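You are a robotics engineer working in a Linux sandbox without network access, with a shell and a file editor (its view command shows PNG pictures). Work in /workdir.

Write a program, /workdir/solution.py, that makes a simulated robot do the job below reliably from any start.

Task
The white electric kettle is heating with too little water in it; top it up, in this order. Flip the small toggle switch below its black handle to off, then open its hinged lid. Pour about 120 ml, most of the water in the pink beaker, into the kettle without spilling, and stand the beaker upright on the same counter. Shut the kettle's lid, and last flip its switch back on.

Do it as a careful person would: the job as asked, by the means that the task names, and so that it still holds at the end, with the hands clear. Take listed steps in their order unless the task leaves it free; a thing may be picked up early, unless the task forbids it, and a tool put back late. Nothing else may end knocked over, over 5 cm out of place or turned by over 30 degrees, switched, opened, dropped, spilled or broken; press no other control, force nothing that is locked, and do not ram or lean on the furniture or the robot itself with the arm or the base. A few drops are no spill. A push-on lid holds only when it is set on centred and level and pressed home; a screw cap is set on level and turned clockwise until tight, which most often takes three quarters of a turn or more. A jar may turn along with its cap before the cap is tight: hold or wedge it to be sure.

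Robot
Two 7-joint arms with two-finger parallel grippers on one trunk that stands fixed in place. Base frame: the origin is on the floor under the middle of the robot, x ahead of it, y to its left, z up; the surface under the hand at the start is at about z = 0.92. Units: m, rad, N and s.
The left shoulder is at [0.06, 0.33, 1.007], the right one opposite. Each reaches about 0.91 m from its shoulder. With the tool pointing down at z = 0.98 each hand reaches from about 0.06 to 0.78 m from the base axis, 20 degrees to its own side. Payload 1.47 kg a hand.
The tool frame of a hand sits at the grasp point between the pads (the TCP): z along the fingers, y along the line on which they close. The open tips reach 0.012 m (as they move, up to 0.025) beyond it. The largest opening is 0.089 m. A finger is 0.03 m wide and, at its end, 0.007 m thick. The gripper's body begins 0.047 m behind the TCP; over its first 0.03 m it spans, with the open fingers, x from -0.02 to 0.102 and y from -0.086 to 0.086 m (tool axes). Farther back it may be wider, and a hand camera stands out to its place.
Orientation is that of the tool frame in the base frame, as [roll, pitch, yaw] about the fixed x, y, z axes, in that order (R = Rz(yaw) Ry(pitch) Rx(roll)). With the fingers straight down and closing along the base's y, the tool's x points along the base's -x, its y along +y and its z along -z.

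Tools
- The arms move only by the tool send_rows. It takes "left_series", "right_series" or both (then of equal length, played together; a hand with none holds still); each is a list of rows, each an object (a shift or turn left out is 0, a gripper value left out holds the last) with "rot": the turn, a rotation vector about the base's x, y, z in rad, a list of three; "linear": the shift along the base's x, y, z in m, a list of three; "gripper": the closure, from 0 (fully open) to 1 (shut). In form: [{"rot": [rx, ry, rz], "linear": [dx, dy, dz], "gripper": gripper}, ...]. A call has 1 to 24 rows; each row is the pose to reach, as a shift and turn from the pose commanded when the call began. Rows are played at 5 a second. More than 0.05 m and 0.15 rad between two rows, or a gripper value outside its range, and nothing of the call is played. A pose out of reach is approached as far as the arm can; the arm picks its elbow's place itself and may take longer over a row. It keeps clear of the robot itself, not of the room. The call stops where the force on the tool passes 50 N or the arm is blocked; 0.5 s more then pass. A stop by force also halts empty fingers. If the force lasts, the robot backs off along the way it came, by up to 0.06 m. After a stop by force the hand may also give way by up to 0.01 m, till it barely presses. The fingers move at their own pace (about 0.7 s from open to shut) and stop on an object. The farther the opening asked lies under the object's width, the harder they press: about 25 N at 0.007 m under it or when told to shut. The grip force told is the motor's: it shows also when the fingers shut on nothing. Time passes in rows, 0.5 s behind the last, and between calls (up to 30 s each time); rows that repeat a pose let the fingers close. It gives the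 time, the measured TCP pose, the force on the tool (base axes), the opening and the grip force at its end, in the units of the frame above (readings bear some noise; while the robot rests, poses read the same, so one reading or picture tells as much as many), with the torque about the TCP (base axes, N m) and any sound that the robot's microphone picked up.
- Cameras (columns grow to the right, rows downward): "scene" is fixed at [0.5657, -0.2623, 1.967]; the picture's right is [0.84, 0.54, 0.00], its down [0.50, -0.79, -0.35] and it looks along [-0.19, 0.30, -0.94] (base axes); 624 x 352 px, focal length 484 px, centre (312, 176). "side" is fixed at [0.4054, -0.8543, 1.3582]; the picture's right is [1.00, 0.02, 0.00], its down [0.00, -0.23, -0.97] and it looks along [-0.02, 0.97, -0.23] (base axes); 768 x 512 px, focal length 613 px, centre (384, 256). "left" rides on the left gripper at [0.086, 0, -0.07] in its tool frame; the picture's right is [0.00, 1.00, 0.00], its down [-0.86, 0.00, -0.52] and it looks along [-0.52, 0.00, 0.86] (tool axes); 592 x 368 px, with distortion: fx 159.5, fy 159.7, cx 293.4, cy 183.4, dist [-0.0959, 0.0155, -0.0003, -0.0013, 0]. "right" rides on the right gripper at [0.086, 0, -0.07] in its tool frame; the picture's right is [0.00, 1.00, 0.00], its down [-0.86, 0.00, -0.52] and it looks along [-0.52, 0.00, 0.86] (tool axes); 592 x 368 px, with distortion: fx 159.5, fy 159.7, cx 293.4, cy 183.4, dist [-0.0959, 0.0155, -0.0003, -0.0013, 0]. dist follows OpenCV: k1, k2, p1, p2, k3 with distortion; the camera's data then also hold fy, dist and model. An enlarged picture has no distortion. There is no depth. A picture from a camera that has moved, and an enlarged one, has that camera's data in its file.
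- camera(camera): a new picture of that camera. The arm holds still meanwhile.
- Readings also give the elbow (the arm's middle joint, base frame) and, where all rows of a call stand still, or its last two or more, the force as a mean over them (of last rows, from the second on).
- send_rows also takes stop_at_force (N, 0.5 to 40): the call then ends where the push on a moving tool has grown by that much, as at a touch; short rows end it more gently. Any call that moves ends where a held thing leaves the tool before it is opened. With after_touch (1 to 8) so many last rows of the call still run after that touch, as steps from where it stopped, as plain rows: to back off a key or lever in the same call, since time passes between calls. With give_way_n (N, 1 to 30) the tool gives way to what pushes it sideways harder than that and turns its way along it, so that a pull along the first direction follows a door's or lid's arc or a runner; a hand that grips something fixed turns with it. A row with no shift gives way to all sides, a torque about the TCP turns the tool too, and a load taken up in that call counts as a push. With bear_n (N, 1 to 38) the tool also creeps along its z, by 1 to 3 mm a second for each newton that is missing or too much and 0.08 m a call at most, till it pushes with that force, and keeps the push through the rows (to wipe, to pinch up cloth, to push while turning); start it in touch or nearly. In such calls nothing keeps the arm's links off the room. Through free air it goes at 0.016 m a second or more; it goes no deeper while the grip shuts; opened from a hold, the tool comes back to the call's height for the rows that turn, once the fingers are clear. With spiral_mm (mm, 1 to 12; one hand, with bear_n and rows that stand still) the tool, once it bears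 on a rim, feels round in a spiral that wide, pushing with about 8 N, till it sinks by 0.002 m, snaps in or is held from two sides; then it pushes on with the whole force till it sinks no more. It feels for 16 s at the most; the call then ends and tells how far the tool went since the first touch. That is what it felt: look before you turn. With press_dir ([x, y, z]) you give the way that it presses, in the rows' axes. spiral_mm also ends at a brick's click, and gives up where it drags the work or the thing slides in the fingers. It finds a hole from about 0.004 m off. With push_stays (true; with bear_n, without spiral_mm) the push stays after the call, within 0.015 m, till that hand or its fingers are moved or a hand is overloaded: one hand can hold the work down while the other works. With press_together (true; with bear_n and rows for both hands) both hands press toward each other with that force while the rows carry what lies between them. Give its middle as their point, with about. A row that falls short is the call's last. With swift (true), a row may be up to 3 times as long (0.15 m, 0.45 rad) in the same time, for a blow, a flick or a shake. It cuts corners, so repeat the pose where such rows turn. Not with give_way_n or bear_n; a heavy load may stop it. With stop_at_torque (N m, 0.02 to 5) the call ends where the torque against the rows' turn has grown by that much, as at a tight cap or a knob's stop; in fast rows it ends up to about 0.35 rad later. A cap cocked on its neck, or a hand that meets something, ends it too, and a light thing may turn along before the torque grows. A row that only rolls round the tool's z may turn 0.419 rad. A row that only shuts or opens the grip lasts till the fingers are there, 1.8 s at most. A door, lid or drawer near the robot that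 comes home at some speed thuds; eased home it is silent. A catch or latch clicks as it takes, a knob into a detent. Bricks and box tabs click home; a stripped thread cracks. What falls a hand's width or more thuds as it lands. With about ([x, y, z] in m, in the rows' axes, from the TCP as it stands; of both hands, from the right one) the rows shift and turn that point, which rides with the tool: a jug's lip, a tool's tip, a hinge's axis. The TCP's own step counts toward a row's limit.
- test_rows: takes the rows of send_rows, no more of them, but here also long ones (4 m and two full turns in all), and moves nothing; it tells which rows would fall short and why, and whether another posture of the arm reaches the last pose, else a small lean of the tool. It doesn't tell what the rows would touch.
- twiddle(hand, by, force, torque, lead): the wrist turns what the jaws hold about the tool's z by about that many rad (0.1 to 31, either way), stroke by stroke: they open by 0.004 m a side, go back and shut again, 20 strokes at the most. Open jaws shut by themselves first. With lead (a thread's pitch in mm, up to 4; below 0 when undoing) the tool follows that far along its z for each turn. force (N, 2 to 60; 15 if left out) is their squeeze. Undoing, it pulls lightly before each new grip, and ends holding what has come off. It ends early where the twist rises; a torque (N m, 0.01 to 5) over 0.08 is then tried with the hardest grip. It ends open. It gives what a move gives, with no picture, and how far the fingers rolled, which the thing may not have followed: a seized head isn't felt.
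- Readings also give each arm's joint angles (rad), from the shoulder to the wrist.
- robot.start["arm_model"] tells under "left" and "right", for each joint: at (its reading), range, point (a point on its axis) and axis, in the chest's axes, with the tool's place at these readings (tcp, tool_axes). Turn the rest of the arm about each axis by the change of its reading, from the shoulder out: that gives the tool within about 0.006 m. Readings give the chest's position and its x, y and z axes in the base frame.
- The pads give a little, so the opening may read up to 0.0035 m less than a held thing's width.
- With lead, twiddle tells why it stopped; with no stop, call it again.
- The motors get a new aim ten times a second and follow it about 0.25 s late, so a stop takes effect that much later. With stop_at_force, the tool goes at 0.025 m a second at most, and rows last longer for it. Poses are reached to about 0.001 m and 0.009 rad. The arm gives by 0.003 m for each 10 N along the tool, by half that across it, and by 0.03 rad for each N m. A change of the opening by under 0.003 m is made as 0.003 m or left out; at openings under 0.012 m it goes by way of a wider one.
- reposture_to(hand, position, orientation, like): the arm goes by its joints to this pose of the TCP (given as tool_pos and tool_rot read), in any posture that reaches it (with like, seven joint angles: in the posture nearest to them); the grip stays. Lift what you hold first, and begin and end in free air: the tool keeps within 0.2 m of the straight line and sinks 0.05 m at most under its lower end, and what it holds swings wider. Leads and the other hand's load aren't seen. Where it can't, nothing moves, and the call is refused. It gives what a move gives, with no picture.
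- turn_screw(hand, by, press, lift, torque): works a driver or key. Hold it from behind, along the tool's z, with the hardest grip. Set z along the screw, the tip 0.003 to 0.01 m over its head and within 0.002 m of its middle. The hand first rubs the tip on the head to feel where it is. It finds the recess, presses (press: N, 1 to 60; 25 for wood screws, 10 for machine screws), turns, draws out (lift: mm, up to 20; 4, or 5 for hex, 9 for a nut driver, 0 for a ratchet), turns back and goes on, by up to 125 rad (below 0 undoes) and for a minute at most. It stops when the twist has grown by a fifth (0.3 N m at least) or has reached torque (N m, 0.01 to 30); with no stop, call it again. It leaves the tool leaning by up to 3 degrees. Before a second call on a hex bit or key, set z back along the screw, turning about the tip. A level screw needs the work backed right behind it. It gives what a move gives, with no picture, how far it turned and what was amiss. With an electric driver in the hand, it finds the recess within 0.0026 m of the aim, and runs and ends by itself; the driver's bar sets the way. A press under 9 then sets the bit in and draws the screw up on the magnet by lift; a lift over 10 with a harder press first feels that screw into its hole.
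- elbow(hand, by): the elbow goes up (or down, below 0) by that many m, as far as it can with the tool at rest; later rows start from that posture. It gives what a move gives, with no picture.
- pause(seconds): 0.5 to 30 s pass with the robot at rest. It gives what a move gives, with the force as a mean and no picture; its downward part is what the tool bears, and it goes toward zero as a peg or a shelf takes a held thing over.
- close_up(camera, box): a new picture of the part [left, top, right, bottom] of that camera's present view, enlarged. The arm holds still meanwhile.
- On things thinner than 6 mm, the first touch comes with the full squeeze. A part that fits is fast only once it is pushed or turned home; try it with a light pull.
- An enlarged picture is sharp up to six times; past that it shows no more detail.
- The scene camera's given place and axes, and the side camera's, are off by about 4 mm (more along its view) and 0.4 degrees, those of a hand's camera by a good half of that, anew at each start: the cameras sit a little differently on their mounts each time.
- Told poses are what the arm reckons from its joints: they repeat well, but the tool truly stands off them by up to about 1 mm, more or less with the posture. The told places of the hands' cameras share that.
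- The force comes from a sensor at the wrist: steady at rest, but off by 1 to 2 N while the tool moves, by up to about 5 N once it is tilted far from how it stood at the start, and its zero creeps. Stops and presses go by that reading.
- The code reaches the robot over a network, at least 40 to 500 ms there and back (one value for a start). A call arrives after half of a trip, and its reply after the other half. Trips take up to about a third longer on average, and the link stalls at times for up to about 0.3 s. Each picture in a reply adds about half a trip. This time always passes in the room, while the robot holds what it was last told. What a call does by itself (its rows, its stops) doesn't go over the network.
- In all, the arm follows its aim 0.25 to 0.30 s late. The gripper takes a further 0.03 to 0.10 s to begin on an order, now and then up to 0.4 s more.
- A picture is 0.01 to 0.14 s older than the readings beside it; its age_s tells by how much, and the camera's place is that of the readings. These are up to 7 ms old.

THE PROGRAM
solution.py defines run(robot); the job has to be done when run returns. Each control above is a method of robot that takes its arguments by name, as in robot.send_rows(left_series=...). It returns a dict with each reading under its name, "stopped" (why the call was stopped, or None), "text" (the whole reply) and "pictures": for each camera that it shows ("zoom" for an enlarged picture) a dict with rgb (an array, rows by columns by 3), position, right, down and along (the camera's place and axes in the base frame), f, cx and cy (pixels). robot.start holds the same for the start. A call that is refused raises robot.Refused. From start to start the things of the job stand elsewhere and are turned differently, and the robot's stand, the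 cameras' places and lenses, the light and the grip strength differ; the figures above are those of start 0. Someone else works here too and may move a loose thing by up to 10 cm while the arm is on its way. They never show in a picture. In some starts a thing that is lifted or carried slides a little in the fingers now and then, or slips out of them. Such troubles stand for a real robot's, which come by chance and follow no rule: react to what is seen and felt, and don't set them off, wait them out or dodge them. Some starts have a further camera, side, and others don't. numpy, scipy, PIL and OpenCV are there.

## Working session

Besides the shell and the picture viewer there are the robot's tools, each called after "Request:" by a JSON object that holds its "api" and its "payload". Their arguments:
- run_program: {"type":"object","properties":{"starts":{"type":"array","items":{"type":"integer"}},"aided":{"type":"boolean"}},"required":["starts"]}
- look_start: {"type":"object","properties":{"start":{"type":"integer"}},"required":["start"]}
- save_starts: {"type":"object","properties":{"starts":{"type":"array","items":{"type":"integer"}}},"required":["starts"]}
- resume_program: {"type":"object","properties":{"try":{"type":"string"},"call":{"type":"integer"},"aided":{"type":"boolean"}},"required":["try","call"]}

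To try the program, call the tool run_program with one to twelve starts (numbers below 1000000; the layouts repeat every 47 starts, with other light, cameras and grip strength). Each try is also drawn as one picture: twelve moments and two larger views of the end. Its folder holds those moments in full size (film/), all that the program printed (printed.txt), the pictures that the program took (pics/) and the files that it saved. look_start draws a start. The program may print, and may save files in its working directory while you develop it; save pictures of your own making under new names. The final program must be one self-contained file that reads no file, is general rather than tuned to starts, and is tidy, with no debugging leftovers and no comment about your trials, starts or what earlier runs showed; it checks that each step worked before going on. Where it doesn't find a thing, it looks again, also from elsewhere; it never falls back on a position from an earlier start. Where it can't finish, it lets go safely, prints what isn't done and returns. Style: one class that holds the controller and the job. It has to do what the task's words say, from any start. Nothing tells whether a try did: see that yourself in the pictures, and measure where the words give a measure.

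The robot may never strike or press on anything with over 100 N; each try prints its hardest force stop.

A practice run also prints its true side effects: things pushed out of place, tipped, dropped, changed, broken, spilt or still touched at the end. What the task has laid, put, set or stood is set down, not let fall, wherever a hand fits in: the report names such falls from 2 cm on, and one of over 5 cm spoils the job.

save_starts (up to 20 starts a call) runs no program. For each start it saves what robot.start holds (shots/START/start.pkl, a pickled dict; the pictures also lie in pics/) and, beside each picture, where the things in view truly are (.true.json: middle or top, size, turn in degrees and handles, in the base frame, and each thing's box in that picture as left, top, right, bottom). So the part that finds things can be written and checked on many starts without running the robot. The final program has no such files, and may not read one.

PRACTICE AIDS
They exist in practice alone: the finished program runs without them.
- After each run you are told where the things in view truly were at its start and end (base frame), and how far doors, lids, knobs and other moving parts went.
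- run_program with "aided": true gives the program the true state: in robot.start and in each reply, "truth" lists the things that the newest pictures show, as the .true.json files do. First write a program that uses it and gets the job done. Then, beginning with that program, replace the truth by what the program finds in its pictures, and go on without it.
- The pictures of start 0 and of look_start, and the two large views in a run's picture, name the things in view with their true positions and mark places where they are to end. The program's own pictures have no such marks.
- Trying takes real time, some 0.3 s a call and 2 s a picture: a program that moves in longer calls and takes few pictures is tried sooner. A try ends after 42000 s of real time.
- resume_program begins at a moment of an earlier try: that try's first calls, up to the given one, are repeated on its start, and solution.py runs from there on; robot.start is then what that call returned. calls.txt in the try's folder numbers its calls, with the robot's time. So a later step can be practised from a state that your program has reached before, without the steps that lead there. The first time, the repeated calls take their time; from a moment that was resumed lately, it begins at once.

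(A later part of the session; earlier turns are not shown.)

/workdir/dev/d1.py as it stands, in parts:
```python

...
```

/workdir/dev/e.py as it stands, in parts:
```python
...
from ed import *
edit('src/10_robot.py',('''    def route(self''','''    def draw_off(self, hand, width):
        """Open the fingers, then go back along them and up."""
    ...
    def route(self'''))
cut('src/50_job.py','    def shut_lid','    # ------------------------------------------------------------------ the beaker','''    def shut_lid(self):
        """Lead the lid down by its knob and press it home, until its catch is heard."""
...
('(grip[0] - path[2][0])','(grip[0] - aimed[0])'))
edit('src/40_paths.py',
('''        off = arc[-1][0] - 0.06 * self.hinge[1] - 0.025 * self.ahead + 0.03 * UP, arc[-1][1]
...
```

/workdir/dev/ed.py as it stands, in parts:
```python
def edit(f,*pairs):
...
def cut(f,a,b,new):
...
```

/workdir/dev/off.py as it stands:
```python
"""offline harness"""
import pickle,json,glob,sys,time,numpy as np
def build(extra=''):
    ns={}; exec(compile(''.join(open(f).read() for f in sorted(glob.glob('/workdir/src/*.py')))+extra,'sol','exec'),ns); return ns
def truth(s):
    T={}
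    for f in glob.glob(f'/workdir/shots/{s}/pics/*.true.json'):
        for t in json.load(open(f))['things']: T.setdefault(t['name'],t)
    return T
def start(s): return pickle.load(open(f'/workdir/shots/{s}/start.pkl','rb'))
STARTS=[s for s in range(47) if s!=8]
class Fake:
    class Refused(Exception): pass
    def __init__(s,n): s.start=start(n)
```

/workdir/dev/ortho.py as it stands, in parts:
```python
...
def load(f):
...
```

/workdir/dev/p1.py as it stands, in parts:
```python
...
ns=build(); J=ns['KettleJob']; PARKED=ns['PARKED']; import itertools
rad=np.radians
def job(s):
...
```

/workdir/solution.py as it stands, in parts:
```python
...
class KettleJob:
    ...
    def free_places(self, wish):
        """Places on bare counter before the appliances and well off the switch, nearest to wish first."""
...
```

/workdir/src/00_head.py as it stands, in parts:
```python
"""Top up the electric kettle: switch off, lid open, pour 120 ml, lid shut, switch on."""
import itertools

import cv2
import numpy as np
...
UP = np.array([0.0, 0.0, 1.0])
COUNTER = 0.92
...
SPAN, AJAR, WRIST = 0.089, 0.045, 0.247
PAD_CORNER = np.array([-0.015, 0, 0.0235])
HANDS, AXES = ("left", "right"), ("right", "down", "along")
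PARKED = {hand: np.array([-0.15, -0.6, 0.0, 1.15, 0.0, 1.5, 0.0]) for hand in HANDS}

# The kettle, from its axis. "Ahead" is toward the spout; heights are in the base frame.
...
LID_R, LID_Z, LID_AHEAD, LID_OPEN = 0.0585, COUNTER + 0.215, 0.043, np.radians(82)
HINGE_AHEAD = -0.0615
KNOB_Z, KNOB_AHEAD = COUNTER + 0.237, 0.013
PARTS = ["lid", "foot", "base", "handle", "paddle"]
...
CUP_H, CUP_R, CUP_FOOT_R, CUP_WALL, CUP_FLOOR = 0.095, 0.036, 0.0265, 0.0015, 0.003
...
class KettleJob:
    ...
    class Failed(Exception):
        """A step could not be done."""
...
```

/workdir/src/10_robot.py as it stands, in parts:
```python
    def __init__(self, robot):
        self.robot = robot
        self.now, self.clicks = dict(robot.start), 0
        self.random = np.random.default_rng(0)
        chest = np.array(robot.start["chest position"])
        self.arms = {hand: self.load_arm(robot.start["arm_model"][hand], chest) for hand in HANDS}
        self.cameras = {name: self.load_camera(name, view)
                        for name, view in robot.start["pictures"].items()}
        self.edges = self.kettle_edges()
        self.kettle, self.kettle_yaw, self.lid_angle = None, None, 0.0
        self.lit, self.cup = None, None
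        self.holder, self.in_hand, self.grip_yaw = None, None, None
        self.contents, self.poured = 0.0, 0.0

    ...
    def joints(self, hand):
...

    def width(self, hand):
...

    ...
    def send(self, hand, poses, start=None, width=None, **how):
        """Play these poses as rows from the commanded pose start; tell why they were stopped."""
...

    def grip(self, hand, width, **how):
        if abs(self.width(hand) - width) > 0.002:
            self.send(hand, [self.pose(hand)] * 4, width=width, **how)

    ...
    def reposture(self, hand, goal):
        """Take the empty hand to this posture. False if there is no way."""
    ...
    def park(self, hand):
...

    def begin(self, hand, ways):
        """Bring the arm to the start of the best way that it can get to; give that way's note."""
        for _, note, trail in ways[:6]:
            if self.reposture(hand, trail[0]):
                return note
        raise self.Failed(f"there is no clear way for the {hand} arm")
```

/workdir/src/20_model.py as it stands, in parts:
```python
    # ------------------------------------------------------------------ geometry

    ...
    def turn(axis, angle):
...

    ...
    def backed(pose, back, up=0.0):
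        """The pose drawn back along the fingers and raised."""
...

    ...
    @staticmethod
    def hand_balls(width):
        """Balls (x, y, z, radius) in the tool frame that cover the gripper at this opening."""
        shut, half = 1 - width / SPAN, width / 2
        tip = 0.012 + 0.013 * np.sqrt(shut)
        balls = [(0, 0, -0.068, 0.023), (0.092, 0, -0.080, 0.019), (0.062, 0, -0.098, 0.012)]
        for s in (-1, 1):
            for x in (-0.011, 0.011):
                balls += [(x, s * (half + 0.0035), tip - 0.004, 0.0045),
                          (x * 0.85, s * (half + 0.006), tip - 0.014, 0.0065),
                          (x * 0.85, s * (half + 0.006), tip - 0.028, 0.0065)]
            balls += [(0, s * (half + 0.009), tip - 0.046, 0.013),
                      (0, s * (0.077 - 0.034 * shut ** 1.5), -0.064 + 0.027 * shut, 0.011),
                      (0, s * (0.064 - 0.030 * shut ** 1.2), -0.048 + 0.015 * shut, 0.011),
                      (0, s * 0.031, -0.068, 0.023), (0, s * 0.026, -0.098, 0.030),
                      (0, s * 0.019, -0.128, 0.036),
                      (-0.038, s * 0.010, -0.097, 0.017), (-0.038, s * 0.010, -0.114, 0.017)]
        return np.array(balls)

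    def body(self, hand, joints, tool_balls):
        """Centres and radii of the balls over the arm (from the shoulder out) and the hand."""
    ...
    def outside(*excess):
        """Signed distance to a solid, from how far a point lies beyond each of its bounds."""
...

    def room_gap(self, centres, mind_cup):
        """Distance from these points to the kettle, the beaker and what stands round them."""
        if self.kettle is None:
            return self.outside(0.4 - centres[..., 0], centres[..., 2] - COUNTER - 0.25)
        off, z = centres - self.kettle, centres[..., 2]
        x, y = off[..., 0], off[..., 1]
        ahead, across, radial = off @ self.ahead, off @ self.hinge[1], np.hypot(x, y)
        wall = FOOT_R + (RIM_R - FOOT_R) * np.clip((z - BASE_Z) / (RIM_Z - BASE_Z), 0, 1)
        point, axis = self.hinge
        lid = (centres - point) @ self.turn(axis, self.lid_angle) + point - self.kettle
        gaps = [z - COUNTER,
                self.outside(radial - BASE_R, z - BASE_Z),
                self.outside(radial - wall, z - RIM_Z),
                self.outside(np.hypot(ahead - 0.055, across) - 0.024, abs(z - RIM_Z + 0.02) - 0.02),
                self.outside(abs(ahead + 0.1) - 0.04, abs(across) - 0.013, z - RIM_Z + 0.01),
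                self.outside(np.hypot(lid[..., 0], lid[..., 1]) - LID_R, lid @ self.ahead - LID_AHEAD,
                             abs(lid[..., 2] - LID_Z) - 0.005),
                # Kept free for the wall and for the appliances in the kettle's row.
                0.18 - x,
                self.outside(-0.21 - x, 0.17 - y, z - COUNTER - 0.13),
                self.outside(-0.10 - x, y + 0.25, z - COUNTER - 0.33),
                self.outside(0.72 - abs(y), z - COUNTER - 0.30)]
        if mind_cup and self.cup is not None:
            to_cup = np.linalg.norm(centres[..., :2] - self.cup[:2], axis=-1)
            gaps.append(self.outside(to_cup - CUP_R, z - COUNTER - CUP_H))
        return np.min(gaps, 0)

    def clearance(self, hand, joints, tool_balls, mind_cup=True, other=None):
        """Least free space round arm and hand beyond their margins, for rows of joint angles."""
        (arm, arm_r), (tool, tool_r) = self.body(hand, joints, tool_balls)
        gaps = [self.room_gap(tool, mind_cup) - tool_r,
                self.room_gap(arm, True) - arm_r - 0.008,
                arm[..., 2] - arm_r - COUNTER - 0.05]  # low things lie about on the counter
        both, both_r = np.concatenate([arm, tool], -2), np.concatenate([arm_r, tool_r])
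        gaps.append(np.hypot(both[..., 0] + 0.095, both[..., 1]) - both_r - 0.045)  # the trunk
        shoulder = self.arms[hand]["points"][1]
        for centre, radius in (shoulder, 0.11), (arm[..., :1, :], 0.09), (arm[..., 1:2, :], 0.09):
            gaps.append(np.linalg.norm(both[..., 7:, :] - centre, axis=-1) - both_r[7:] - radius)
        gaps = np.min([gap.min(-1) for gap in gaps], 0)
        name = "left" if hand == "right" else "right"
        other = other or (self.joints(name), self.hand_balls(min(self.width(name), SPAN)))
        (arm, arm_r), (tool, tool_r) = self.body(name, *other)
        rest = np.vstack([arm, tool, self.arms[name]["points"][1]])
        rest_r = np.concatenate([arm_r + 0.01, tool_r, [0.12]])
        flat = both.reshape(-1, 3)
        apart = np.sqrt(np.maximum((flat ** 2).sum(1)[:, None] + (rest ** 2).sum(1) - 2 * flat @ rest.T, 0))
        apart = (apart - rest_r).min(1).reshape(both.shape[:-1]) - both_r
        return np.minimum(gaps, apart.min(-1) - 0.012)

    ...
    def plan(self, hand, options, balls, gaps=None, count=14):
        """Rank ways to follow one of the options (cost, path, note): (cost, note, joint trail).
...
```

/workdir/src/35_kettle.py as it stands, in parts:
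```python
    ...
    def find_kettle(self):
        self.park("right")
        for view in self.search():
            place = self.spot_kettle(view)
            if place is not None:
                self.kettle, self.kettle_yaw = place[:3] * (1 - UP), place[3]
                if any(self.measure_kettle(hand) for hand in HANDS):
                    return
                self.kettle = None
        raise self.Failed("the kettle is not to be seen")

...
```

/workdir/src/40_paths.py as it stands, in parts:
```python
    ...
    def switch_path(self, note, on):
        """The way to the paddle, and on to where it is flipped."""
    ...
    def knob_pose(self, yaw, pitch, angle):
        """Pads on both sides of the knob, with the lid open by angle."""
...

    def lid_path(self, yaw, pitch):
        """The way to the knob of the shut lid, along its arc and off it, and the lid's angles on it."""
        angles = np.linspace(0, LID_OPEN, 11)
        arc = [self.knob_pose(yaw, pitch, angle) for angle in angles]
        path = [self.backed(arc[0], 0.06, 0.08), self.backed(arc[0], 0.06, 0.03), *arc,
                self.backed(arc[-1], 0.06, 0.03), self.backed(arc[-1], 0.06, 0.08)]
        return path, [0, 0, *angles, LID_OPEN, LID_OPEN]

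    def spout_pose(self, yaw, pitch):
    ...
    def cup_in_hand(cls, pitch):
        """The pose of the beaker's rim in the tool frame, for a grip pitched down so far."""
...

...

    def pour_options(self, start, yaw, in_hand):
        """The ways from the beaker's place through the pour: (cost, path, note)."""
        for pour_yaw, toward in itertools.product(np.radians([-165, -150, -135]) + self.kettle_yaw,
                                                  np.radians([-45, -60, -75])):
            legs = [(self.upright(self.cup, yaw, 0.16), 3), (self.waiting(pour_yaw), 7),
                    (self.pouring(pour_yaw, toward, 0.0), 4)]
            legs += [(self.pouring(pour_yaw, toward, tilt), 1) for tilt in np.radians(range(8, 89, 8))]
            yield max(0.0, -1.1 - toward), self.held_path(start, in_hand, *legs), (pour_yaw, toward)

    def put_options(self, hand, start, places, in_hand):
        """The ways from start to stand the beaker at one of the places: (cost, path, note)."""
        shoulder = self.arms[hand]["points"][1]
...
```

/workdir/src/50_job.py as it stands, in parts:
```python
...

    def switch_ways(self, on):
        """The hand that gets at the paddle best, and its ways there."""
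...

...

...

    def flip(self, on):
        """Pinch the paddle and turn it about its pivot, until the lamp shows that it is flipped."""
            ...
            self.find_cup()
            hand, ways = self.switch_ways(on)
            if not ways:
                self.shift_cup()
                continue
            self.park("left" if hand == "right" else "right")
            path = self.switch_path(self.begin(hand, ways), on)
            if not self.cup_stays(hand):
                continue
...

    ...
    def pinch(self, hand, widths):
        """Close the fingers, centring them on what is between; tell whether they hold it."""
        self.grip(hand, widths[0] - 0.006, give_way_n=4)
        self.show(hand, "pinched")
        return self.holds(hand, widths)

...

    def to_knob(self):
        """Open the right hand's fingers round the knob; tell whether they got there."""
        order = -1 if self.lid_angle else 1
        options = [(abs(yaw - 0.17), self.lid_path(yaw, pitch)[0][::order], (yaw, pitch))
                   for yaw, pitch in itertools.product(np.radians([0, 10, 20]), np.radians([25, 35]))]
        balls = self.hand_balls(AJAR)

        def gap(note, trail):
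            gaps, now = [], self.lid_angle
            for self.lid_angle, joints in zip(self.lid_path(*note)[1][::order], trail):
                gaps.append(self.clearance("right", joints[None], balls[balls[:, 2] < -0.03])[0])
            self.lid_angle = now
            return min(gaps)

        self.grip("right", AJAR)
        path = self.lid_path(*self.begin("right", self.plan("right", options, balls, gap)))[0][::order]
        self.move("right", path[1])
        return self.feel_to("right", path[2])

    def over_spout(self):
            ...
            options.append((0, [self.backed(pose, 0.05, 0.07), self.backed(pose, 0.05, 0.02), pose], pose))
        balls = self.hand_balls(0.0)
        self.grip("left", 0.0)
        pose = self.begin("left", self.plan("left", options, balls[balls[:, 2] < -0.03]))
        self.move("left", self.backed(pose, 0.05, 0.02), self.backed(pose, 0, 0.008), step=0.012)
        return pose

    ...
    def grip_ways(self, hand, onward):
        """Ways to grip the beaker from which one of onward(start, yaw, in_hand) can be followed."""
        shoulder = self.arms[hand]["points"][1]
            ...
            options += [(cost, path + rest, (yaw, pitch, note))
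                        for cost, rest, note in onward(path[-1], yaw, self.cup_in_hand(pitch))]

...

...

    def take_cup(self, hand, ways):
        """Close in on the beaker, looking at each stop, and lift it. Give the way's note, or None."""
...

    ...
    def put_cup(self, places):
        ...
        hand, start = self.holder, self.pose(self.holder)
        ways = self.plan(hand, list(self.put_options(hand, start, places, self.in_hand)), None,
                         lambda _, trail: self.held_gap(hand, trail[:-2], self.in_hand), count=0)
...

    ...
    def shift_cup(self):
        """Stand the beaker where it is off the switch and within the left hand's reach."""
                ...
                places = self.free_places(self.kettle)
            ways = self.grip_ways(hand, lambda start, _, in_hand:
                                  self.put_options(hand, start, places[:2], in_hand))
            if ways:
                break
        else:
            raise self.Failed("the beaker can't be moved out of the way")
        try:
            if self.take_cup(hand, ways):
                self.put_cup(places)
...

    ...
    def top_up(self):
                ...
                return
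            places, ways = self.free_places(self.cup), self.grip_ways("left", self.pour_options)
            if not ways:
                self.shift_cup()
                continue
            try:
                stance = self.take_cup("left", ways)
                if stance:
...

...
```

```bash
cd /workdir; cat > dev/t.py <<'E'
import sys; sys.path.insert(0,'dev')
from p1 import *
np.set_printoptions(suppress=True,precision=2,linewidth=200)
seen=set()
for s in STARTS:
    j=job(s); k=tuple(j.kettle[:2].round(2))
    if k in seen: continue
    seen.add(k)
    for ang in (ns['LID_OPEN'],):
        j.lid_angle=ang; order=-1 if ang else 1
        options = [(abs(yaw - 0.17), j.lid_path(yaw, pitch)[0][::order], (yaw, pitch)) for yaw, pitch in itertools.product(rad([-10,0, 10, 20]), rad([18,25, 35]))]
        balls=j.hand_balls(.045)
        def gap(note, trail):
            gaps, now = [], j.lid_angle
            for j.lid_angle, joints in zip(j.lid_path(*note)[1][::order], trail):
                gaps.append(j.clearance("right", joints[None], balls[balls[:, 2] < -0.03])[0])
            j.lid_angle = now
            return min(gaps)
        t=time.time(); w=j.plan('right',options,balls,gap); t=time.time()-t
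        from collections import Counter
        print(s,k,len(w),len(j.dbg),f'{t:.1f}s',dict(Counter(tuple(np.degrees(n).round().astype(int).tolist()) for _,n,_ in w)))
        for c,g,n,tr in j.dbg[:2]: print('    ',round(c,2),round(g,4),np.degrees(n),tr[0])
E
python3 dev/t.py
```

```text
0 (np.float64(0.66), np.float64(0.07)) 17 39 0.8s {(10, 18): 4, (0, 18): 3, (-10, 18): 2, (0, 25): 2, (-10, 35): 1, (20, 18): 3, (10, 25): 2}
     0.4 0.02 [10. 18.] [-1.2  -0.76  1.23  2.15 -0.38 -0.68  2.46]
     0.45 0.02 [10. 18.] [ 1.47  0.01 -0.78  2.12  0.53 -0.75  0.94]
1 (np.float64(0.71), np.float64(0.07)) 16 37 0.9s {(10, 18): 3, (0, 18): 5, (-10, 18): 2, (0, 25): 3, (10, 25): 3}
     0.37 0.02 [10. 18.] [-1.43 -0.68  1.44  1.99 -0.33 -0.67  2.38]
     0.4 0.02 [10. 18.] [-1.4  -0.56  1.53  2.01 -0.19 -0.64  2.12]
3 (np.float64(0.66), np.float64(0.12)) 17 37 0.8s {(10, 18): 3, (0, 18): 4, (-10, 18): 3, (0, 25): 5, (10, 25): 2}
     0.34 0.02 [10. 18.] [ 1.38  0.14 -0.62  1.98  0.67 -0.74  0.89]
     0.37 0.02 [10. 18.] [-1.23 -0.87  1.27  2.06 -0.38 -0.6   2.59]
9 (np.float64(0.71), np.float64(0.12)) 18 37 0.8s {(10, 18): 3, (0, 18): 5, (-10, 18): 3, (0, 25): 4, (20, 18): 1, (10, 25): 2}
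     0.37 0.02 [10. 18.] [-1.43 -0.77  1.47  1.9  -0.28 -0.58  2.43]
     0.38 0.02 [10. 18.] [ 1.45  0.32 -0.91  1.87  0.44 -0.62  1.25]
15 (np.float64(0.76), np.float64(0.07)) 31 51 1.1s {(10, 18): 6, (0, 18): 2, (20, 18): 2, (-10, 18): 4, (-10, 25): 6, (0, 25): 6, (10, 25): 5}
     0.35 0.02 [10. 18.] [ 1.21  0.36 -0.9   1.83  0.07 -0.61  1.6 ]
     0.36 0.02 [10. 18.] [ 1.3   0.41 -1.04  1.83 -0.   -0.6   1.74]
18 (np.float64(0.66), np.float64(0.02)) 20 40 1.0s {(10, 18): 4, (0, 18): 5, (20, 18): 4, (0, 25): 4, (10, 25): 3}
     0.54 0.02 [10. 18.] [ 0.54 -0.09  0.02  2.24  0.33 -0.73  1.11]
     0.81 0.02 [10. 18.] [ 1.6  -0.16 -0.94  2.22  0.45 -0.78  0.87]
26 (np.float64(0.71), np.float64(0.02)) 29 57 1.3s {(10, 18): 7, (0, 18): 3, (0, 25): 7, (20, 18): 2, (-10, 35): 6, (10, 25): 4}
     0.38 0.02 [10. 18.] [ 0.53  0.05 -0.06  2.09  0.2  -0.7   1.21]
     0.4 0.02 [10. 18.] [ 0.58  0.05 -0.11  2.09  0.2  -0.7   1.22]
43 (np.float64(0.71), np.float64(-0.08)) 18 55 1.2s {(0, 18): 1, (10, 18): 3, (-10, 35): 4, (-10, 25): 1, (0, 25): 2, (10, 25): 7}
     0.64 0.0249 [ 0. 18.] [ 0.5  -0.16 -0.32  2.15 -0.33 -0.4   1.68]
     0.64 0.02 [10. 18.] [-0.41 -0.06  0.52  2.19 -0.34 -0.73  1.7 ]
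```

```bash
cd /workdir; python3 -c "
import json,glob
for f in glob.glob('shots/0/pics/*scene*.true.json'):
    for t in json.load(open(f))['things']:
        if 'kettle' in t['name']: print(t)
"; for s in 15 16 21 41 85; do echo == $s; grep -E " r (felt|pinched|swung|press)|DBG (read|meas)" runs/021_start$s/printed.txt | cut -c1-150 | sed 's/ sw .*//' ; done; ls runs/021_start85 runs/021_start85/pics | head -40
```

```text
{'name': 'electric kettle switch', 'centre': [0.564, 0.013, 0.949], 'handles': [[0.559, 0.01, 0.951]], 'moves': 'turns', 'axis': [0.5, -0.87, 0.0], 'pivot': [0.597, 0.032, 0.958], 'now': 14.0, 'shut_open': [0.0, 14.0], 'box': [374, 236, 396, 248]}
{'name': 'electric kettle lid', 'centre': [0.661, 0.065, 1.135], 'handles': [[0.66, 0.081, 1.158]], 'moves': 'turns', 'axis': [1.0, 0.0, 0.0], 'pivot': [0.66, 0.006, 1.135], 'now': -0.0, 'shut_open': [0.0, 82.0], 'box': [423, 190, 489, 256]}
{'name': 'electric kettle', 'centre': [0.66, 0.037, 1.034], 'size': [0.219, 0.156, 0.196], 'yaw': -90.0, 'tilt': 0, 'foot_top_z': [0.936, 1.132], 'handles': [[0.66, -0.057, 1.049]], 'box': [395, 185, 486, 297]}
== 15
DBG read [0.7593 0.0693 0.0037 1.5893] [0.72 0.86 0.69 0.53 0.4 ] glow 226 0.97
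DBG read [0.7591 0.0692 0.0036 1.5883] [0.74 0.86 0.7  0.52 0.41] glow 227 0.97
DBG measured [ 0.7591  0.0694 -0.0021 -0.0001  0.0028] 91.03132403123548
DBG read [0.7589 0.0709 0.0013 1.5958] [0.92 0.57 0.74 0.36] glow 58 0.08
27 r felt t 47.3 [0.748, 0.0842, 1.1683] F [-0.3, -0.1, 1.0] w 0.0452 0.0 K [0.76, 0.037] -90.0 0 lid -0.0
32 r pinched t 59.8 [0.7479, 0.0799, 1.1689] F [-1.7, -3.1, 1.0] w 0.0236 26.0 K [0.762, 0.037] -89.0 0 lid -0.0
33 r swung t 63.8 [0.7487, 0.0632, 1.1928] F [-1.3, -2.8, -4.2] w 0.0236 26.1 K [0.762, 0.037] -89.0 0 lid 19.7
38 r swung t 73.0 [0.7496, -0.0108, 1.214] F [-2.1, 2.1, -0.7] w 0.0236 26.2 K [0.761, 0.04] -88.0 0 lid 78.2
DBG read [ 0.7589  0.0744 -0.0047  1.6278] [0.9  0.64] glow 58 0.05
85 r felt t 177.9 [0.7528, -0.0101, 1.2136] F [-0.7, 0.2, 1.7] w 0.0444 0.1 K [0.761, 0.04] -88.0 0 lid 79.3
86 r pinched t 180.1 [0.7526, -0.0102, 1.2137] F [-0.6, -0.7, 1.9] w 0.0236 27.0 K [0.761, 0.04] -88.0 0 lid 78.2
87 r swung t 185.7 [0.7483, 0.0839, 1.1733] F [-0.9, -3.7, -2.0] w 0.0236 27.7 K [0.76, 0.042] -88.0 0 lid 2.5
88 r press 12 t 188.2 [0.7471, 0.0844, 1.1696] F [4.2, 1.0, 10.9] w 0.0236 28.0 K [0.76, 0.042] -87.0 0 lid -0.0
89 r press 8 t 190.5 [0.7471, 0.0844, 1.1696] F [0.8, -1.3, 8.1] w 0.0236 27.1 K [0.76, 0.042] -87.0 0 lid -0.0
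DBG read [0.7572 0.0768 0.0014 1.6348] [0.9  0.56 0.69 0.39] glow 54 0.06
DBG read [0.7571 0.0766 0.0014 1.6378] [0.9  0.54 0.72 0.37] glow 218 1.17
== 16
DBG read [0.7107 0.1181 0.0029 1.586 ] [0.71 0.86 0.68 0.49 0.38] glow 253 0.95
DBG read [0.7107 0.1202 0.0024 1.581 ] [0.62 0.87 0.68 0.44 0.45] glow 259 0.98
DBG measured [ 0.7091  0.1198 -0.003  -0.0007  0.0007] 90.7269018098293
17 r felt t 23.9 [0.5947, 0.0612, 0.9576] F [-0.1, 0.3, 0.0] w 0.0448 0.2 K [0.71, 0.087] -90.0 0 lid -0.0
18 r pinched t 25.6 [0.5943, 0.0616, 0.9576] F [-0.5, -0.1, 0.0] w 0.036 28.1 K [0.71, 0.086] -90.0 0 lid -0.0
DBG read [0.7103 0.1225 0.0028 1.5845] [0.93 0.53 0.67 0.34] glow 67 0.05
30 r felt t 51.6 [0.6997, 0.1359, 1.1687] F [-0.5, 0.8, 0.0] w 0.0448 0.0 K [0.71, 0.087] -90.0 0 lid -0.0
35 r pinched t 63.8 [0.7006, 0.1308, 1.169] F [-0.4, -3.9, 0.3] w 0.0237 27.4 K [0.712, 0.087] -89.0 0 lid -0.0
36 r swung t 67.7 [0.7007, 0.1134, 1.1933] F [1.8, -3.1, -3.8] w 0.0237 27.6 K [0.712, 0.087] -89.0 0 lid 20.4
40 r swung t 75.6 [0.7006, 0.0391, 1.2144] F [0.2, 0.7, -0.9] w 0.0237 27.1 K [0.71, 0.089] -89.0 0 lid 78.5
DBG read [ 0.7102  0.1252 -0.0036  1.6085] [0.9  0.62] glow 71 0.05
86 r felt t 171.8 [0.7028, 0.0403, 1.2128] F [0.1, 0.4, 0.6] w 0.0445 0.0 K [0.71, 0.089] -89.0 0 lid 79.1
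87 r pinched t 173.8 [0.7017, 0.0409, 1.2139] F [-0.1, 0.7, 3.3] w 0.0237 27.2 K [0.711, 0.089] -89.0 0 lid 77.1
88 r swung t 179.3 [0.6993, 0.1347, 1.1731] F [-0.5, -3.7, 0.3] w 0.0237 27.7 K [0.71, 0.092] -89.0 0 lid 2.1
89 r press 12 t 181.6 [0.6986, 0.1355, 1.1695] F [2.5, -1.2, 11.2] w 0.0237 27.6 K [0.71, 0.092] -89.0 0 lid -0.0
90 r press 8 t 183.9 [0.6987, 0.1355, 1.1696] F [1.8, -1.8, 7.6] w 0.0237 27.9 K [0.71, 0.092] -89.0 0 lid -0.0
DBG read [0.7095 0.1289 0.0023 1.6025] [0.91 0.54 0.67 0.33] glow 66 0.05
DBG read [0.7089 0.1283 0.0015 1.5895] [0.91 0.49 0.68 0.33] glow 256 1.05
== 21
DBG read [ 0.6593  0.0689 -0.0005  1.5768] [0.69 0.91 0.73 0.45 0.47] glow 255 0.93
DBG read [ 0.6609  0.0687 -0.001   1.5798] [0.66 0.91 0.74 0.43 0.52] glow 254 1.01
DBG measured [ 0.6604  0.0701  0.0008 -0.0014 -0.0003] 90.42971834634812
DBG read [0.6593 0.0728 0.0012 1.5863] [0.88 0.64 0.64 0.36] glow 64 0.06
44 r felt t 76.6 [0.6484, 0.0859, 1.1682] F [0.2, -0.3, -0.5] w 0.0452 0.0 K [0.66, 0.037] -90.0 0 lid -0.0
49 r pinched t 89.6 [0.6479, 0.0805, 1.1689] F [1.7, -3.3, 0.3] w 0.0236 25.9 K [0.66, 0.037] -90.0 0 lid -0.0
50 r swung t 93.5 [0.6478, 0.0629, 1.1936] F [0.5, -3.4, -4.5] w 0.0236 26.1 K [0.66, 0.037] -90.0 0 lid 20.6
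54 r swung t 102.3 [0.6486, -0.0109, 1.214] F [-1.4, 1.2, 0.7] w 0.0236 26.0 K [0.661, 0.039] -90.0 0 lid 78.3
DBG read [ 0.66    0.0741 -0.0042  1.5893] [0.92 0.67] glow 65 0.04
99 r felt t 195.3 [0.6504, -0.0104, 1.2131] F [-0.2, -0.5, -0.5] w 0.0449 0.0 K [0.661, 0.039] -90.0 0 lid 79.9
100 r pinched t 197.2 [0.6504, -0.0105, 1.2136] F [0.0, -0.4, 1.6] w 0.0236 27.4 K [0.661, 0.039] -89.0 0 lid 78.7
101 r swung t 202.9 [0.6488, 0.0846, 1.1738] F [-1.5, -3.4, -4.1] w 0.0236 27.4 K [0.661, 0.042] -89.0 0 lid 2.8
102 r press 12 t 205.2 [0.6486, 0.0844, 1.1726] F [1.5, -2.4, 4.6] w 0.0236 27.7 K [0.66, 0.042] -89.0 0 lid 2.2
103 r press 20 t 207.5 [0.6483, 0.0853, 1.1693] F [2.1, -1.1, 12.8] w 0.0236 27.3 K [0.66, 0.042] -89.0 0 lid -0.0
104 r press 8 t 209.9 [0.6485, 0.0854, 1.1695] F [0.3, -2.0, 2.6] w 0.0236 27.5 K [0.66, 0.042] -89.0 0 lid -0.0
DBG read [0.6596 0.0775 0.0007 1.5943] [0.9  0.61 0.7  0.34] glow 71 0.11
DBG read [0.6592 0.0777 0.001  1.5853] [0.9  0.57 0.71 0.35] glow 244 1.08
== 41
DBG read [0.7605 0.0645 0.0031 1.5806] [0.75 0.88 0.7  0.52 0.45] glow 258 0.96
DBG read [0.7617 0.0649 0.0022 1.5796] [0.72 0.89 0.7  0.51 0.49] glow 260 0.79
DBG measured [ 0.7614  0.0667 -0.0019 -0.002   0.0017] 90.53360533945852
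DBG read [0.76   0.0672 0.0017 1.6031] [0.9  0.63 0.77 0.38] glow 72 0.04
31 r felt t 53.0 [0.7491, 0.0798, 1.168] F [-0.5, -1.3, -1.4] w 0.0453 0.0 K [0.761, 0.036] -89.0 0 lid -0.0
36 r pinched t 65.7 [0.7488, 0.0796, 1.1689] F [1.6, -0.7, 0.6] w 0.0236 25.9 K [0.761, 0.036] -89.0 0 lid -0.0
37 r swung t 69.7 [0.7488, 0.0611, 1.1949] F [-0.3, 0.2, -1.2] w 0.0236 26.1 K [0.76, 0.035] -89.0 0 lid 19.6
42 r swung t 79.3 [0.7512, -0.016, 1.215] F [-4.5, -2.5, 1.0] w 0.0236 26.1 K [0.761, 0.034] -89.0 0 lid 76.7
DBG read [ 0.7602  0.0648 -0.0041  1.6091] [0.88 0.69] glow 68 0.04
88 r felt t 178.4 [0.7523, -0.0201, 1.2136] F [-1.2, -2.1, -1.4] w 0.0443 0.0 K [0.761, 0.034] -89.0 0 lid 81.9
89 r pinched t 180.4 [0.7522, -0.0203, 1.2135] F [-1.3, -2.4, -0.9] w 0.0236 27.7 K [0.761, 0.034] -89.0 0 lid 82.0
90 r swung t 186.1 [0.7492, 0.0757, 1.173] F [1.6, -0.5, 1.7] w 0.0236 28.0 K [0.761, 0.033] -88.0 0 lid 2.6
91 r press 12 t 188.6 [0.7489, 0.0761, 1.1721] F [2.3, 0.3, 12.0] w 0.0236 28.0 K [0.761, 0.033] -88.0 0 lid 2.0
92 r press 20 t 191.0 [0.7484, 0.0768, 1.1685] F [5.2, 2.0, 19.9] w 0.0236 27.8 K [0.761, 0.033] -88.0 0 lid -0.0
93 r press 8 t 193.5 [0.7486, 0.0768, 1.1686] F [2.6, 1.3, 8.4] w 0.0236 27.8 K [0.761, 0.033] -88.0 0 lid -0.0
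DBG read [0.7596 0.0646 0.0016 1.6141] [0.89 0.63 0.77 0.37] glow 72 0.05
DBG read [0.7601 0.0641 0.0019 1.6281] [0.88 0.59 0.77 0.37] glow 259 1.0
== 85
DBG read [0.6579 0.1161 0.0045 1.5807] [0.76 0.89 0.72 0.47 0.43] glow 260 0.82
DBG read [0.6618 0.115  0.0044 1.5817] [0.65 0.89 0.74 0.46 0.44] glow 259 0.91
DBG measured [ 0.6609  0.1191 -0.0014 -0.0038  0.0042] 90.5962534019295
DBG read [0.6601 0.1218 0.0018 1.5942] [0.87 0.61 0.68 0.33] glow 72 0.06
27 r felt t 53.2 [0.6495, 0.1348, 1.1684] F [2.2, 0.6, -0.2] w 0.0449 0.0 K [0.66, 0.087] -90.0 0 lid -0.0
32 r pinched t 67.4 [0.6494, 0.1305, 1.1687] F [1.4, -2.8, 0.3] w 0.0238 25.8 K [0.661, 0.087] -89.0 0 lid -0.0
33 r swung t 71.5 [0.6495, 0.1118, 1.1954] F [2.4, -3.4, -5.2] w 0.0238 25.2 K [0.661, 0.087] -89.0 0 lid 21.8
37 r swung t 80.2 [0.6501, 0.0404, 1.2152] F [4.4, 2.9, 1.0] w 0.0238 25.6 K [0.661, 0.089] -89.0 0 lid 77.4
DBG read [ 0.66    0.1239 -0.0044  1.6022] [0.89 0.65] glow 74 0.05
83 r felt t 184.1 [0.6525, 0.0393, 1.2125] F [2.5, 1.0, -0.9] w 0.0446 0.0 K [0.661, 0.089] -89.0 0 lid 79.9
84 r pinched t 186.2 [0.6524, 0.0387, 1.2144] F [3.4, 0.9, 1.6] w 0.0238 26.0 K [0.661, 0.089] -89.0 0 lid 79.2
85 r swung t 191.9 [0.6496, 0.1351, 1.1723] F [1.3, -3.8, 0.5] w 0.0238 26.2 K [0.66, 0.093] -89.0 0 lid 2.2
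86 r press 12 t 194.4 [0.6493, 0.1358, 1.169] F [4.2, -0.4, 11.2] w 0.0238 26.2 K [0.66, 0.093] -89.0 0 lid -0.0
87 r press 8 t 197.0 [0.6494, 0.1358, 1.169] F [3.5, -0.8, 7.9] w 0.0238 25.4 K [0.66, 0.093] -89.0 0 lid -0.0
DBG read [0.6594 0.1267 0.001  1.5992] [0.88 0.59 0.75 0.32] glow 74 0.05
DBG read [0.6594 0.1267 0.0008 1.5962] [0.88 0.56 0.75 0.32] glow 258 1.05
runs/021_start85:
calls.txt
film
film.png
pics
printed.txt
solution.py

runs/021_start85/pics:
000_left.json
000_left.png
000_right.json
000_right.png
000_scene.json
000_scene.png
000_side.json
000_side.png
002_scene.json
002_scene.png
006_zoom.json
006_zoom.png
008_zoom.json
008_zoom.png
009_scene.json
009_scene.png
011_left.json
011_left.png
012_scene.json
012_scene.png
013_right.json
013_right.png
014_side.json
014_side.png
025_zoom.json
025_zoom.png
056_zoom.json
056_zoom.png
058_scene.json
058_scene.png
059_scene.json
```

```bash
cd /workdir; grep -n "self.kettle +=" runs/021_start15/solution.py; sed -n 25,42p runs/021_start15/calls.txt; sed -n 9,22p runs/021_start15/printed.txt | cut -c1-200
```

```text
1044:                    self.kettle += grip[1][:, 1] * (1 - UP) * ((grip[0] - aimed[0]) @ grip[1][:, 1])
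25 47.3 s send_rows
26 49.2 s send_rows
27 51.9 s reposture_to
28 54.6 s send_rows
29 57.8 s send_rows
30 59.8 s send_rows
31 63.8 s send_rows
32 65.1 s send_rows
33 66.5 s send_rows
34 67.5 s send_rows
35 69.2 s send_rows
36 73.0 s send_rows
37 75.0 s send_rows
38 77.5 s send_rows
39 79.5 s reposture_to
40 82.2 s reposture_to
41 84.7 s reposture_to
42 84.9 s close_up
DBG lid [-0.59  0.05]
DBG read [0.7589 0.0709 0.0013 1.5958] [0.92 0.57 0.74 0.36] glow 58 0.08
27 r felt t 47.3 [0.748, 0.0842, 1.1683] F [-0.3, -0.1, 1.0] w 0.0452 0.0 K [0.76, 0.037] -90.0 0 lid -0.0 sw 0.0 cup [0.486, -0.259, 0.968] 0
31 l press 18 t 57.8 [0.7452, 0.1592, 1.1463] F [0.8, -0.7, 17.9] w 0.0 22.7 K [0.76, 0.037] -90.0 0 lid -0.0 sw 0.0 cup [0.486, -0.259, 0.968] 0
32 r pinched t 59.8 [0.7479, 0.0799, 1.1689] F [-1.7, -3.1, 1.0] w 0.0236 26.0 K [0.762, 0.037] -89.0 0 lid -0.0 sw 0.0 cup [0.486, -0.259, 0.968] 0
33 r swung t 63.8 [0.7487, 0.0632, 1.1928] F [-1.3, -2.8, -4.2] w 0.0236 26.1 K [0.762, 0.037] -89.0 0 lid 19.7 sw 0.0 cup [0.486, -0.259, 0.968] 0
DBG missed left 0.0171 [ 0.0003  0.0001 -0.0147]
DBG missed left 0.0038 [-0.0001 -0.0001 -0.0029]
38 r swung t 73.0 [0.7496, -0.0108, 1.214] F [-2.1, 2.1, -0.7] w 0.0236 26.2 K [0.761, 0.04] -88.0 0 lid 78.2 sw 0.0 cup [0.486, -0.259, 0.968] 0
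DBG lid [-0.02 -0.71]
DBG read [ 0.7589  0.0744 -0.0047  1.6278] [0.9  0.64] glow 58 0.05
56 l pinched t 103.8 [0.4862, -0.252, 0.9774] F [0.4, 0.2, 1.5] w 0.064 28.0 K [0.761, 0.04] -88.0 0 lid 81.9 sw 0.0 cup [0.485, -0.259, 0.968] 0
DBG held [ 0.0352  0.0009 -0.0071] [ 0.911 -0.003 -0.413] 154.46246764591135 0.0536378540615666
DBG pour [-94.74730016 -56.73414057 -60.        ] (np.float64(0.6773542038789737), np.float64(0.010785864245154826))
```

```bash
cd /workdir; cat > dev/t.py <<'E'
import sys; sys.path.insert(0,'dev')
from ed import *
edit('src/00_head.py',
 ('import itertools\n','import itertools\nfrom functools import partial\n'),
 ("        self.lit, self.cup = None, None\n","        self.lit, self.cup, self.felt_off = None, None, np.zeros(3)\n"))
cut('src/10_robot.py','    def begin(','    # ------------------------------------------------------------------ geometry','''    def begin(self, hand, planner):
        """Bring the arm to the start of the best way that planner() gives; give that way's note.

        The arm may end in another posture than was asked for; then the ways are planned anew.
        """
        tried = []
        for _ in range(6):
            start = self.joints(hand)
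            for _, note, trail in planner()[:8]:
                if all(np.abs(trail[0] - joints).max() > 0.1 for joints in tried):
                    if self.reposture(hand, trail[0]):
                        return note
                    tried.append(trail[0])
                    if np.abs(self.joints(hand) - start).max() > 0.1:
                        break
        raise self.Failed(f"there is no clear way for the {hand} arm")

''')
edit('src/35_kettle.py',
 ("                self.kettle, self.kettle_yaw = place[:3] * (1 - UP), place[3]\n                return\n        raise self.Failed(\"the kettle is not seen standing",
  "                self.kettle, self.kettle_yaw = place[:3] * (1 - UP) + self.felt_off, place[3]\n                return\n        raise self.Failed(\"the kettle is not seen standing"))
cut('src/50_job.py','    def switch_ways(','    def flip(','''    def switch_ways(self, hand, on):
        """This hand's ways to flip the switch."""
        stances = itertools.product(np.radians([-28, -14, 0, 14, 28]), np.radians([30, 38]))
        options = [(bool(askew) + 0.5 * abs(askew), self.switch_path((askew, pitch), on), (askew, pitch))
                   for askew, pitch in stances]
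        balls = self.hand_balls(AJAR)

        def gap(_, trail):  # more room is kept from the beaker than from the fixed things
            tool, radii = self.body(hand, trail, balls)[1]
            to_cup = self.outside(np.linalg.norm((tool - self.cup)[..., :2], axis=-1) - CUP_R,
                                  tool[..., 2] - COUNTER - CUP_H)
            return min(self.clearance(hand, trail, balls).min() - 0.003, (to_cup - radii).min() - 0.02)

        return self.plan(hand, options, balls, gap, count=8)

''')
edit('src/50_job.py',
 ('''            hand, ways = self.switch_ways(on)
            if not ways:
                self.shift_cup()
                continue
            self.park("left" if hand == "right" else "right")
            path = self.switch_path(self.begin(hand, ways), on)
''','''            costs = {hand: ways[0][0] for hand in HANDS if (ways := self.switch_ways(hand, on))}
            if not costs:
                self.shift_cup()
                continue
            hand = min(costs, key=costs.get)
            self.park(OTHER[hand])
            path = self.switch_path(self.begin(hand, partial(self.switch_ways, hand, on)), on)
'''),
 ('''        self.grip(hand, widths[0] - 0.006, give_way_n=4)
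''','''        aimed = self.pose(hand)
        self.grip(hand, widths[0] - 0.006)
        yielded = self.pose(hand)[0], aimed[1]
        if np.linalg.norm(yielded[0] - aimed[0]) > 0.001:
            self.send(hand, [yielded] * 2, aimed)
'''),
 ('''    def to_knob(self):
        """Open the right hand's fingers round the knob; tell whether they got there."""
        order = -1 if self.lid_angle else 1
        options = [(abs(yaw - 0.17), self.lid_path(yaw, pitch)[0][::order], (yaw, pitch))
                   for yaw, pitch in itertools.product(np.radians([0, 10, 20]), np.radians([25, 35]))]
        balls = self.hand_balls(AJAR)

        def gap(note, trail):
            gaps, now = [], self.lid_angle
            for self.lid_angle, joints in zip(self.lid_path(*note)[1][::order], trail):
                gaps.append(self.clearance("right", joints[None], balls[balls[:, 2] < -0.03])[0])
            self.lid_angle = now
            return min(gaps)

        self.grip("right", AJAR)
        path = self.lid_path(*self.begin("right", self.plan("right", options, balls, gap)))[0][::order]
''','''    def to_knob(self):
        """Open the right hand's fingers round the knob; tell whether they got there."""
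        order = -1 if self.lid_angle else 1
        paths = [(abs(yaw - 0.17) + 2 * abs(pitch - 0.44), self.lid_path(yaw, pitch)[::order])
                 for yaw, pitch in itertools.product(np.radians([-10, 0, 10, 20]), np.radians([20, 25, 35]))]
        options = [(cost, path, path) for cost, path in paths]
        balls, angles = self.hand_balls(AJAR, fingers=False), np.array(LID_ANGLES[::order])

        def gap(_, trail):
            return self.clearance("right", trail, balls, lid_angles=angles).min()

        self.grip("right", AJAR)
        path = self.begin("right", partial(self.plan, "right", options, balls, gap))
'''),
 ('''        balls = self.hand_balls(0.0)
        self.grip("left", 0.0)
        pose = self.begin("left", self.plan("left", options, balls[balls[:, 2] < -0.03]))
''','''        self.grip("left", 0.0)
        pose = self.begin("left", partial(self.plan, "left", options, self.hand_balls(0.0, fingers=False)))
'''),
 ('''                    self.kettle += grip[1][:, 1] * (1 - UP) * ((grip[0] - aimed[0]) @ grip[1][:, 1])
''','''                    off = grip[1][:, 1] * (1 - UP) * ((grip[0] - aimed[0]) @ grip[1][:, 1])
                    self.kettle, self.felt_off = self.kettle + off, self.felt_off + off
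'''),
 ('''    def take_cup(self, hand, ways):''','''    def take_cup(self, hand, onward):'''),
 ('''self.begin(hand, ways)
        for stop''','''self.begin(hand, partial(self.grip_ways, hand, onward))
        for stop'''),
 ('''            ways = self.grip_ways(hand, lambda start, _, in_hand:
                                  self.put_options(hand, start, places[:2], in_hand))
            if ways:
                break
''','''            onward = partial(self.put_options, hand, places[:2])
            if self.grip_ways(hand, onward):
                break
'''),
 ("if self.take_cup(hand, ways):","if self.take_cup(hand, onward):"),
 ('''            places, ways = self.free_places(self.cup), self.grip_ways("left", self.pour_options)
            if not ways:
''','''            places = self.free_places(self.cup)
            if not self.grip_ways("left", self.pour_options):
'''),
 ('self.take_cup("left", ways)','self.take_cup("left", self.pour_options)'),
 ('list(self.put_options(hand, start, places, self.in_hand))','list(self.put_options(hand, places, start, self.in_hand))'),
 ('''from which one of onward(start, yaw, in_hand) can''','''from which one of onward(start, in_hand) can'''),
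 ('onward(path[-1], yaw, self.cup_in_hand(pitch))','onward(path[-1], self.cup_in_hand(pitch))'),
)
edit('src/40_paths.py',
 ('def put_options(self, hand, start, places, in_hand):','def put_options(self, hand, places, start, in_hand):'),
 ('def pour_options(self, start, yaw, in_hand):\n        """The ways from the beaker\'s place through the pour: (cost, path, note)."""\n',
  'def pour_options(self, start, in_hand):\n        """The ways from the beaker\'s place through the pour: (cost, path, note)."""\n        yaw = np.arctan2(*start[1][1::-1, 2])\n'),
 ('''        """The way to the knob of the shut lid, along its arc and off it, and the lid's angles on it."""
        angles = np.linspace(0, LID_OPEN, 11)
        arc = [self.knob_pose(yaw, pitch, angle) for angle in angles]
        path = [self.backed(arc[0], 0.06, 0.08), self.backed(arc[0], 0.06, 0.03), *arc,
                self.backed(arc[-1], 0.06, 0.03), self.backed(arc[-1], 0.06, 0.08)]
        return path, [0, 0, *angles, LID_OPEN, LID_OPEN]
''','''        """The way to the knob of the shut lid, along its arc and off it, with the lid at LID_ANGLES."""
        arc = [self.knob_pose(yaw, pitch, angle) for angle in LID_ANGLES[2:-2]]
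        return [self.backed(arc[0], 0.06, 0.08), self.backed(arc[0], 0.06, 0.03), *arc,
                self.backed(arc[-1], 0.06, 0.03), self.backed(arc[-1], 0.06, 0.08)]
'''))
edit('src/00_head.py',
 ('HANDS, AXES = ("left", "right"), ("right", "down", "along")\n','HANDS, AXES = ("left", "right"), ("right", "down", "along")\nOTHER = dict(left="right", right="left")\n'),
 ('HINGE_AHEAD = -0.0615\n','HINGE_AHEAD, LID_ANGLES = -0.0615, np.pad(np.linspace(0, LID_OPEN, 11), 2, "edge")\n'))
edit('src/20_model.py',
 ('def hand_balls(width):','def hand_balls(width, fingers=True):'),
 ('        return np.array(balls)\n','        return np.array([ball for ball in balls if fingers or ball[2] < -0.03])\n'),
 ('def room_gap(self, centres, mind_cup):','def room_gap(self, centres, mind_cup, lid_angles):'),
 ('self.turn(axis, self.lid_angle) + point','self.turn(axis, np.reshape(lid_angles, (-1, 1))) + point'),
 ('def clearance(self, hand, joints, tool_balls, mind_cup=True, other=None):','def clearance(self, hand, joints, tool_balls, mind_cup=True, lid_angles=None):'),
 ('''        gaps = [self.room_gap(tool, mind_cup) - tool_r,
                self.room_gap(arm, True) - arm_r - 0.008,''','''        lid_angles = self.lid_angle if lid_angles is None else lid_angles
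        gaps = [self.room_gap(tool, mind_cup, lid_angles) - tool_r,
                self.room_gap(arm, True, lid_angles) - arm_r - 0.008,'''),
 ('''        name = "left" if hand == "right" else "right"
        other = other or (self.joints(name), self.hand_balls(min(self.width(name), SPAN)))
        (arm, arm_r), (tool, tool_r) = self.body(name, *other)
        rest = np.vstack([arm, tool, self.arms[name]["points"][1]])
''','''        other = OTHER[hand]
        (arm, arm_r), (tool, tool_r) = self.body(other, self.joints(other), self.hand_balls(self.width(other)))
        rest = np.vstack([arm, tool, self.arms[other]["points"][1]])
'''))
edit('src/10_robot.py',
 ('''    def grip(self, hand, width, **how):''','''    def grip(self, hand, width):'''),
 ('''* 4, width=width, **how)''','''* 4, width=width)'''))
edit('src/50_job.py',('np.array(LID_ANGLES[::order])','LID_ANGLES[::order]'))
E
python3 dev/t.py && cat src/*.py dev/d1.py > solution.py && python3 -m py_compile solution.py && grep -n "felt_off" src/*.py
```

```text
Traceback (most recent call last):
  File "/workdir/dev/t.py", line 3, in <module>
    edit('src/00_head.py',
    ~~~~^^^^^^^^^^^^^^^^^^
  File "/workdir/dev/ed.py", line 4, in edit
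    assert a in s,(f,a)
           ^^^^^^
AssertionError: ('src/00_head.py', '        self.lit, self.cup = None, None\n')
```

```bash
cd /workdir; python3 - <<'E'
s=open('dev/t.py').read()
s=s.replace("""partial\\n'),
 ("        self.lit""","""partial\\n'))
edit('src/10_robot.py',
 ("        self.lit""")
s=s.replace("""cut('src/10_robot.py','    def begin(','    # ------------------------------------------------------------------ geometry',""","""cut('src/10_robot.py','    def begin(',None,""")
open('dev/t.py','w').write(s)
E
tail -5 src/10_robot.py; head -3 src/20_model.py; tail -12 src/00_head.py
```

```text
        for _, note, trail in ways[:6]:
            if self.reposture(hand, trail[0]):
                return note
        raise self.Failed(f"there is no clear way for the {hand} arm")

    # ------------------------------------------------------------------ geometry

    @staticmethod
PADDLE_GRIP, KNOB_GRIP, CUP_GRIP = (0.021, 0.040), (0.019, 0.029), (0.059, 0.076)


class KettleJob:
    """The controller and the job. A pose is (position, rotation matrix); angles are in rad."""

    class Failed(Exception):
        """A step could not be done."""

    class Dropped(Failed):
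        """The beaker has left the fingers."""
```

```bash
cd /workdir; python3 dev/t.py && cat src/*.py dev/d1.py > solution.py && python3 -m py_compile solution.py && grep -n "felt_off" src/*.py; cat > dev/t.py <<'E'
import sys; sys.path.insert(0,'dev')
from p1 import *
from functools import partial
j=job(11); j.lid_angle=ns['LID_OPEN']
j.grip=lambda *a:None
def begin(h,pl):
    t=time.time(); w=pl(); print(len(w),[round(x[0],2) for x in w[:5]],time.time()-t); raise SystemExit
j.begin=begin
for f in (j.to_knob,j.over_spout,lambda:j.take_cup('left',j.pour_options),lambda:j.take_cup('left',partial(j.put_options,'left',[np.array([.4,-.1,0])])),lambda:begin(0,partial(j.switch_ways,'left',0))):
    try: f()
    except SystemExit: pass
E
python3 dev/t.py
```

```text
src/10_robot.py:11:        self.lit, self.cup, self.felt_off = None, None, np.zeros(3)
src/35_kettle.py:157:                self.kettle, self.kettle_yaw = place[:3] * (1 - UP) + self.felt_off, place[3]
src/50_job.py:117:                    self.kettle, self.felt_off = self.kettle + off, self.felt_off + off
15 [np.float64(0.77), np.float64(0.78), np.float64(0.9), np.float64(1.13), np.float64(1.14)] 0.1373147964477539
46 [np.float64(0.1), np.float64(0.1), np.float64(0.1), np.float64(0.11), np.float64(0.11)] 0.08164000511169434
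28 [np.float64(1.07), np.float64(1.09), np.float64(1.09), np.float64(1.1), np.float64(1.13)] 1.1573665142059326
21 [np.float64(0.62), np.float64(0.7), np.float64(0.76), np.float64(0.86), np.float64(0.88)] 0.4229624271392822
11 [np.float64(0.83), np.float64(0.85), np.float64(2.1), np.float64(2.13), np.float64(2.29)] 0.12632393836975098
```

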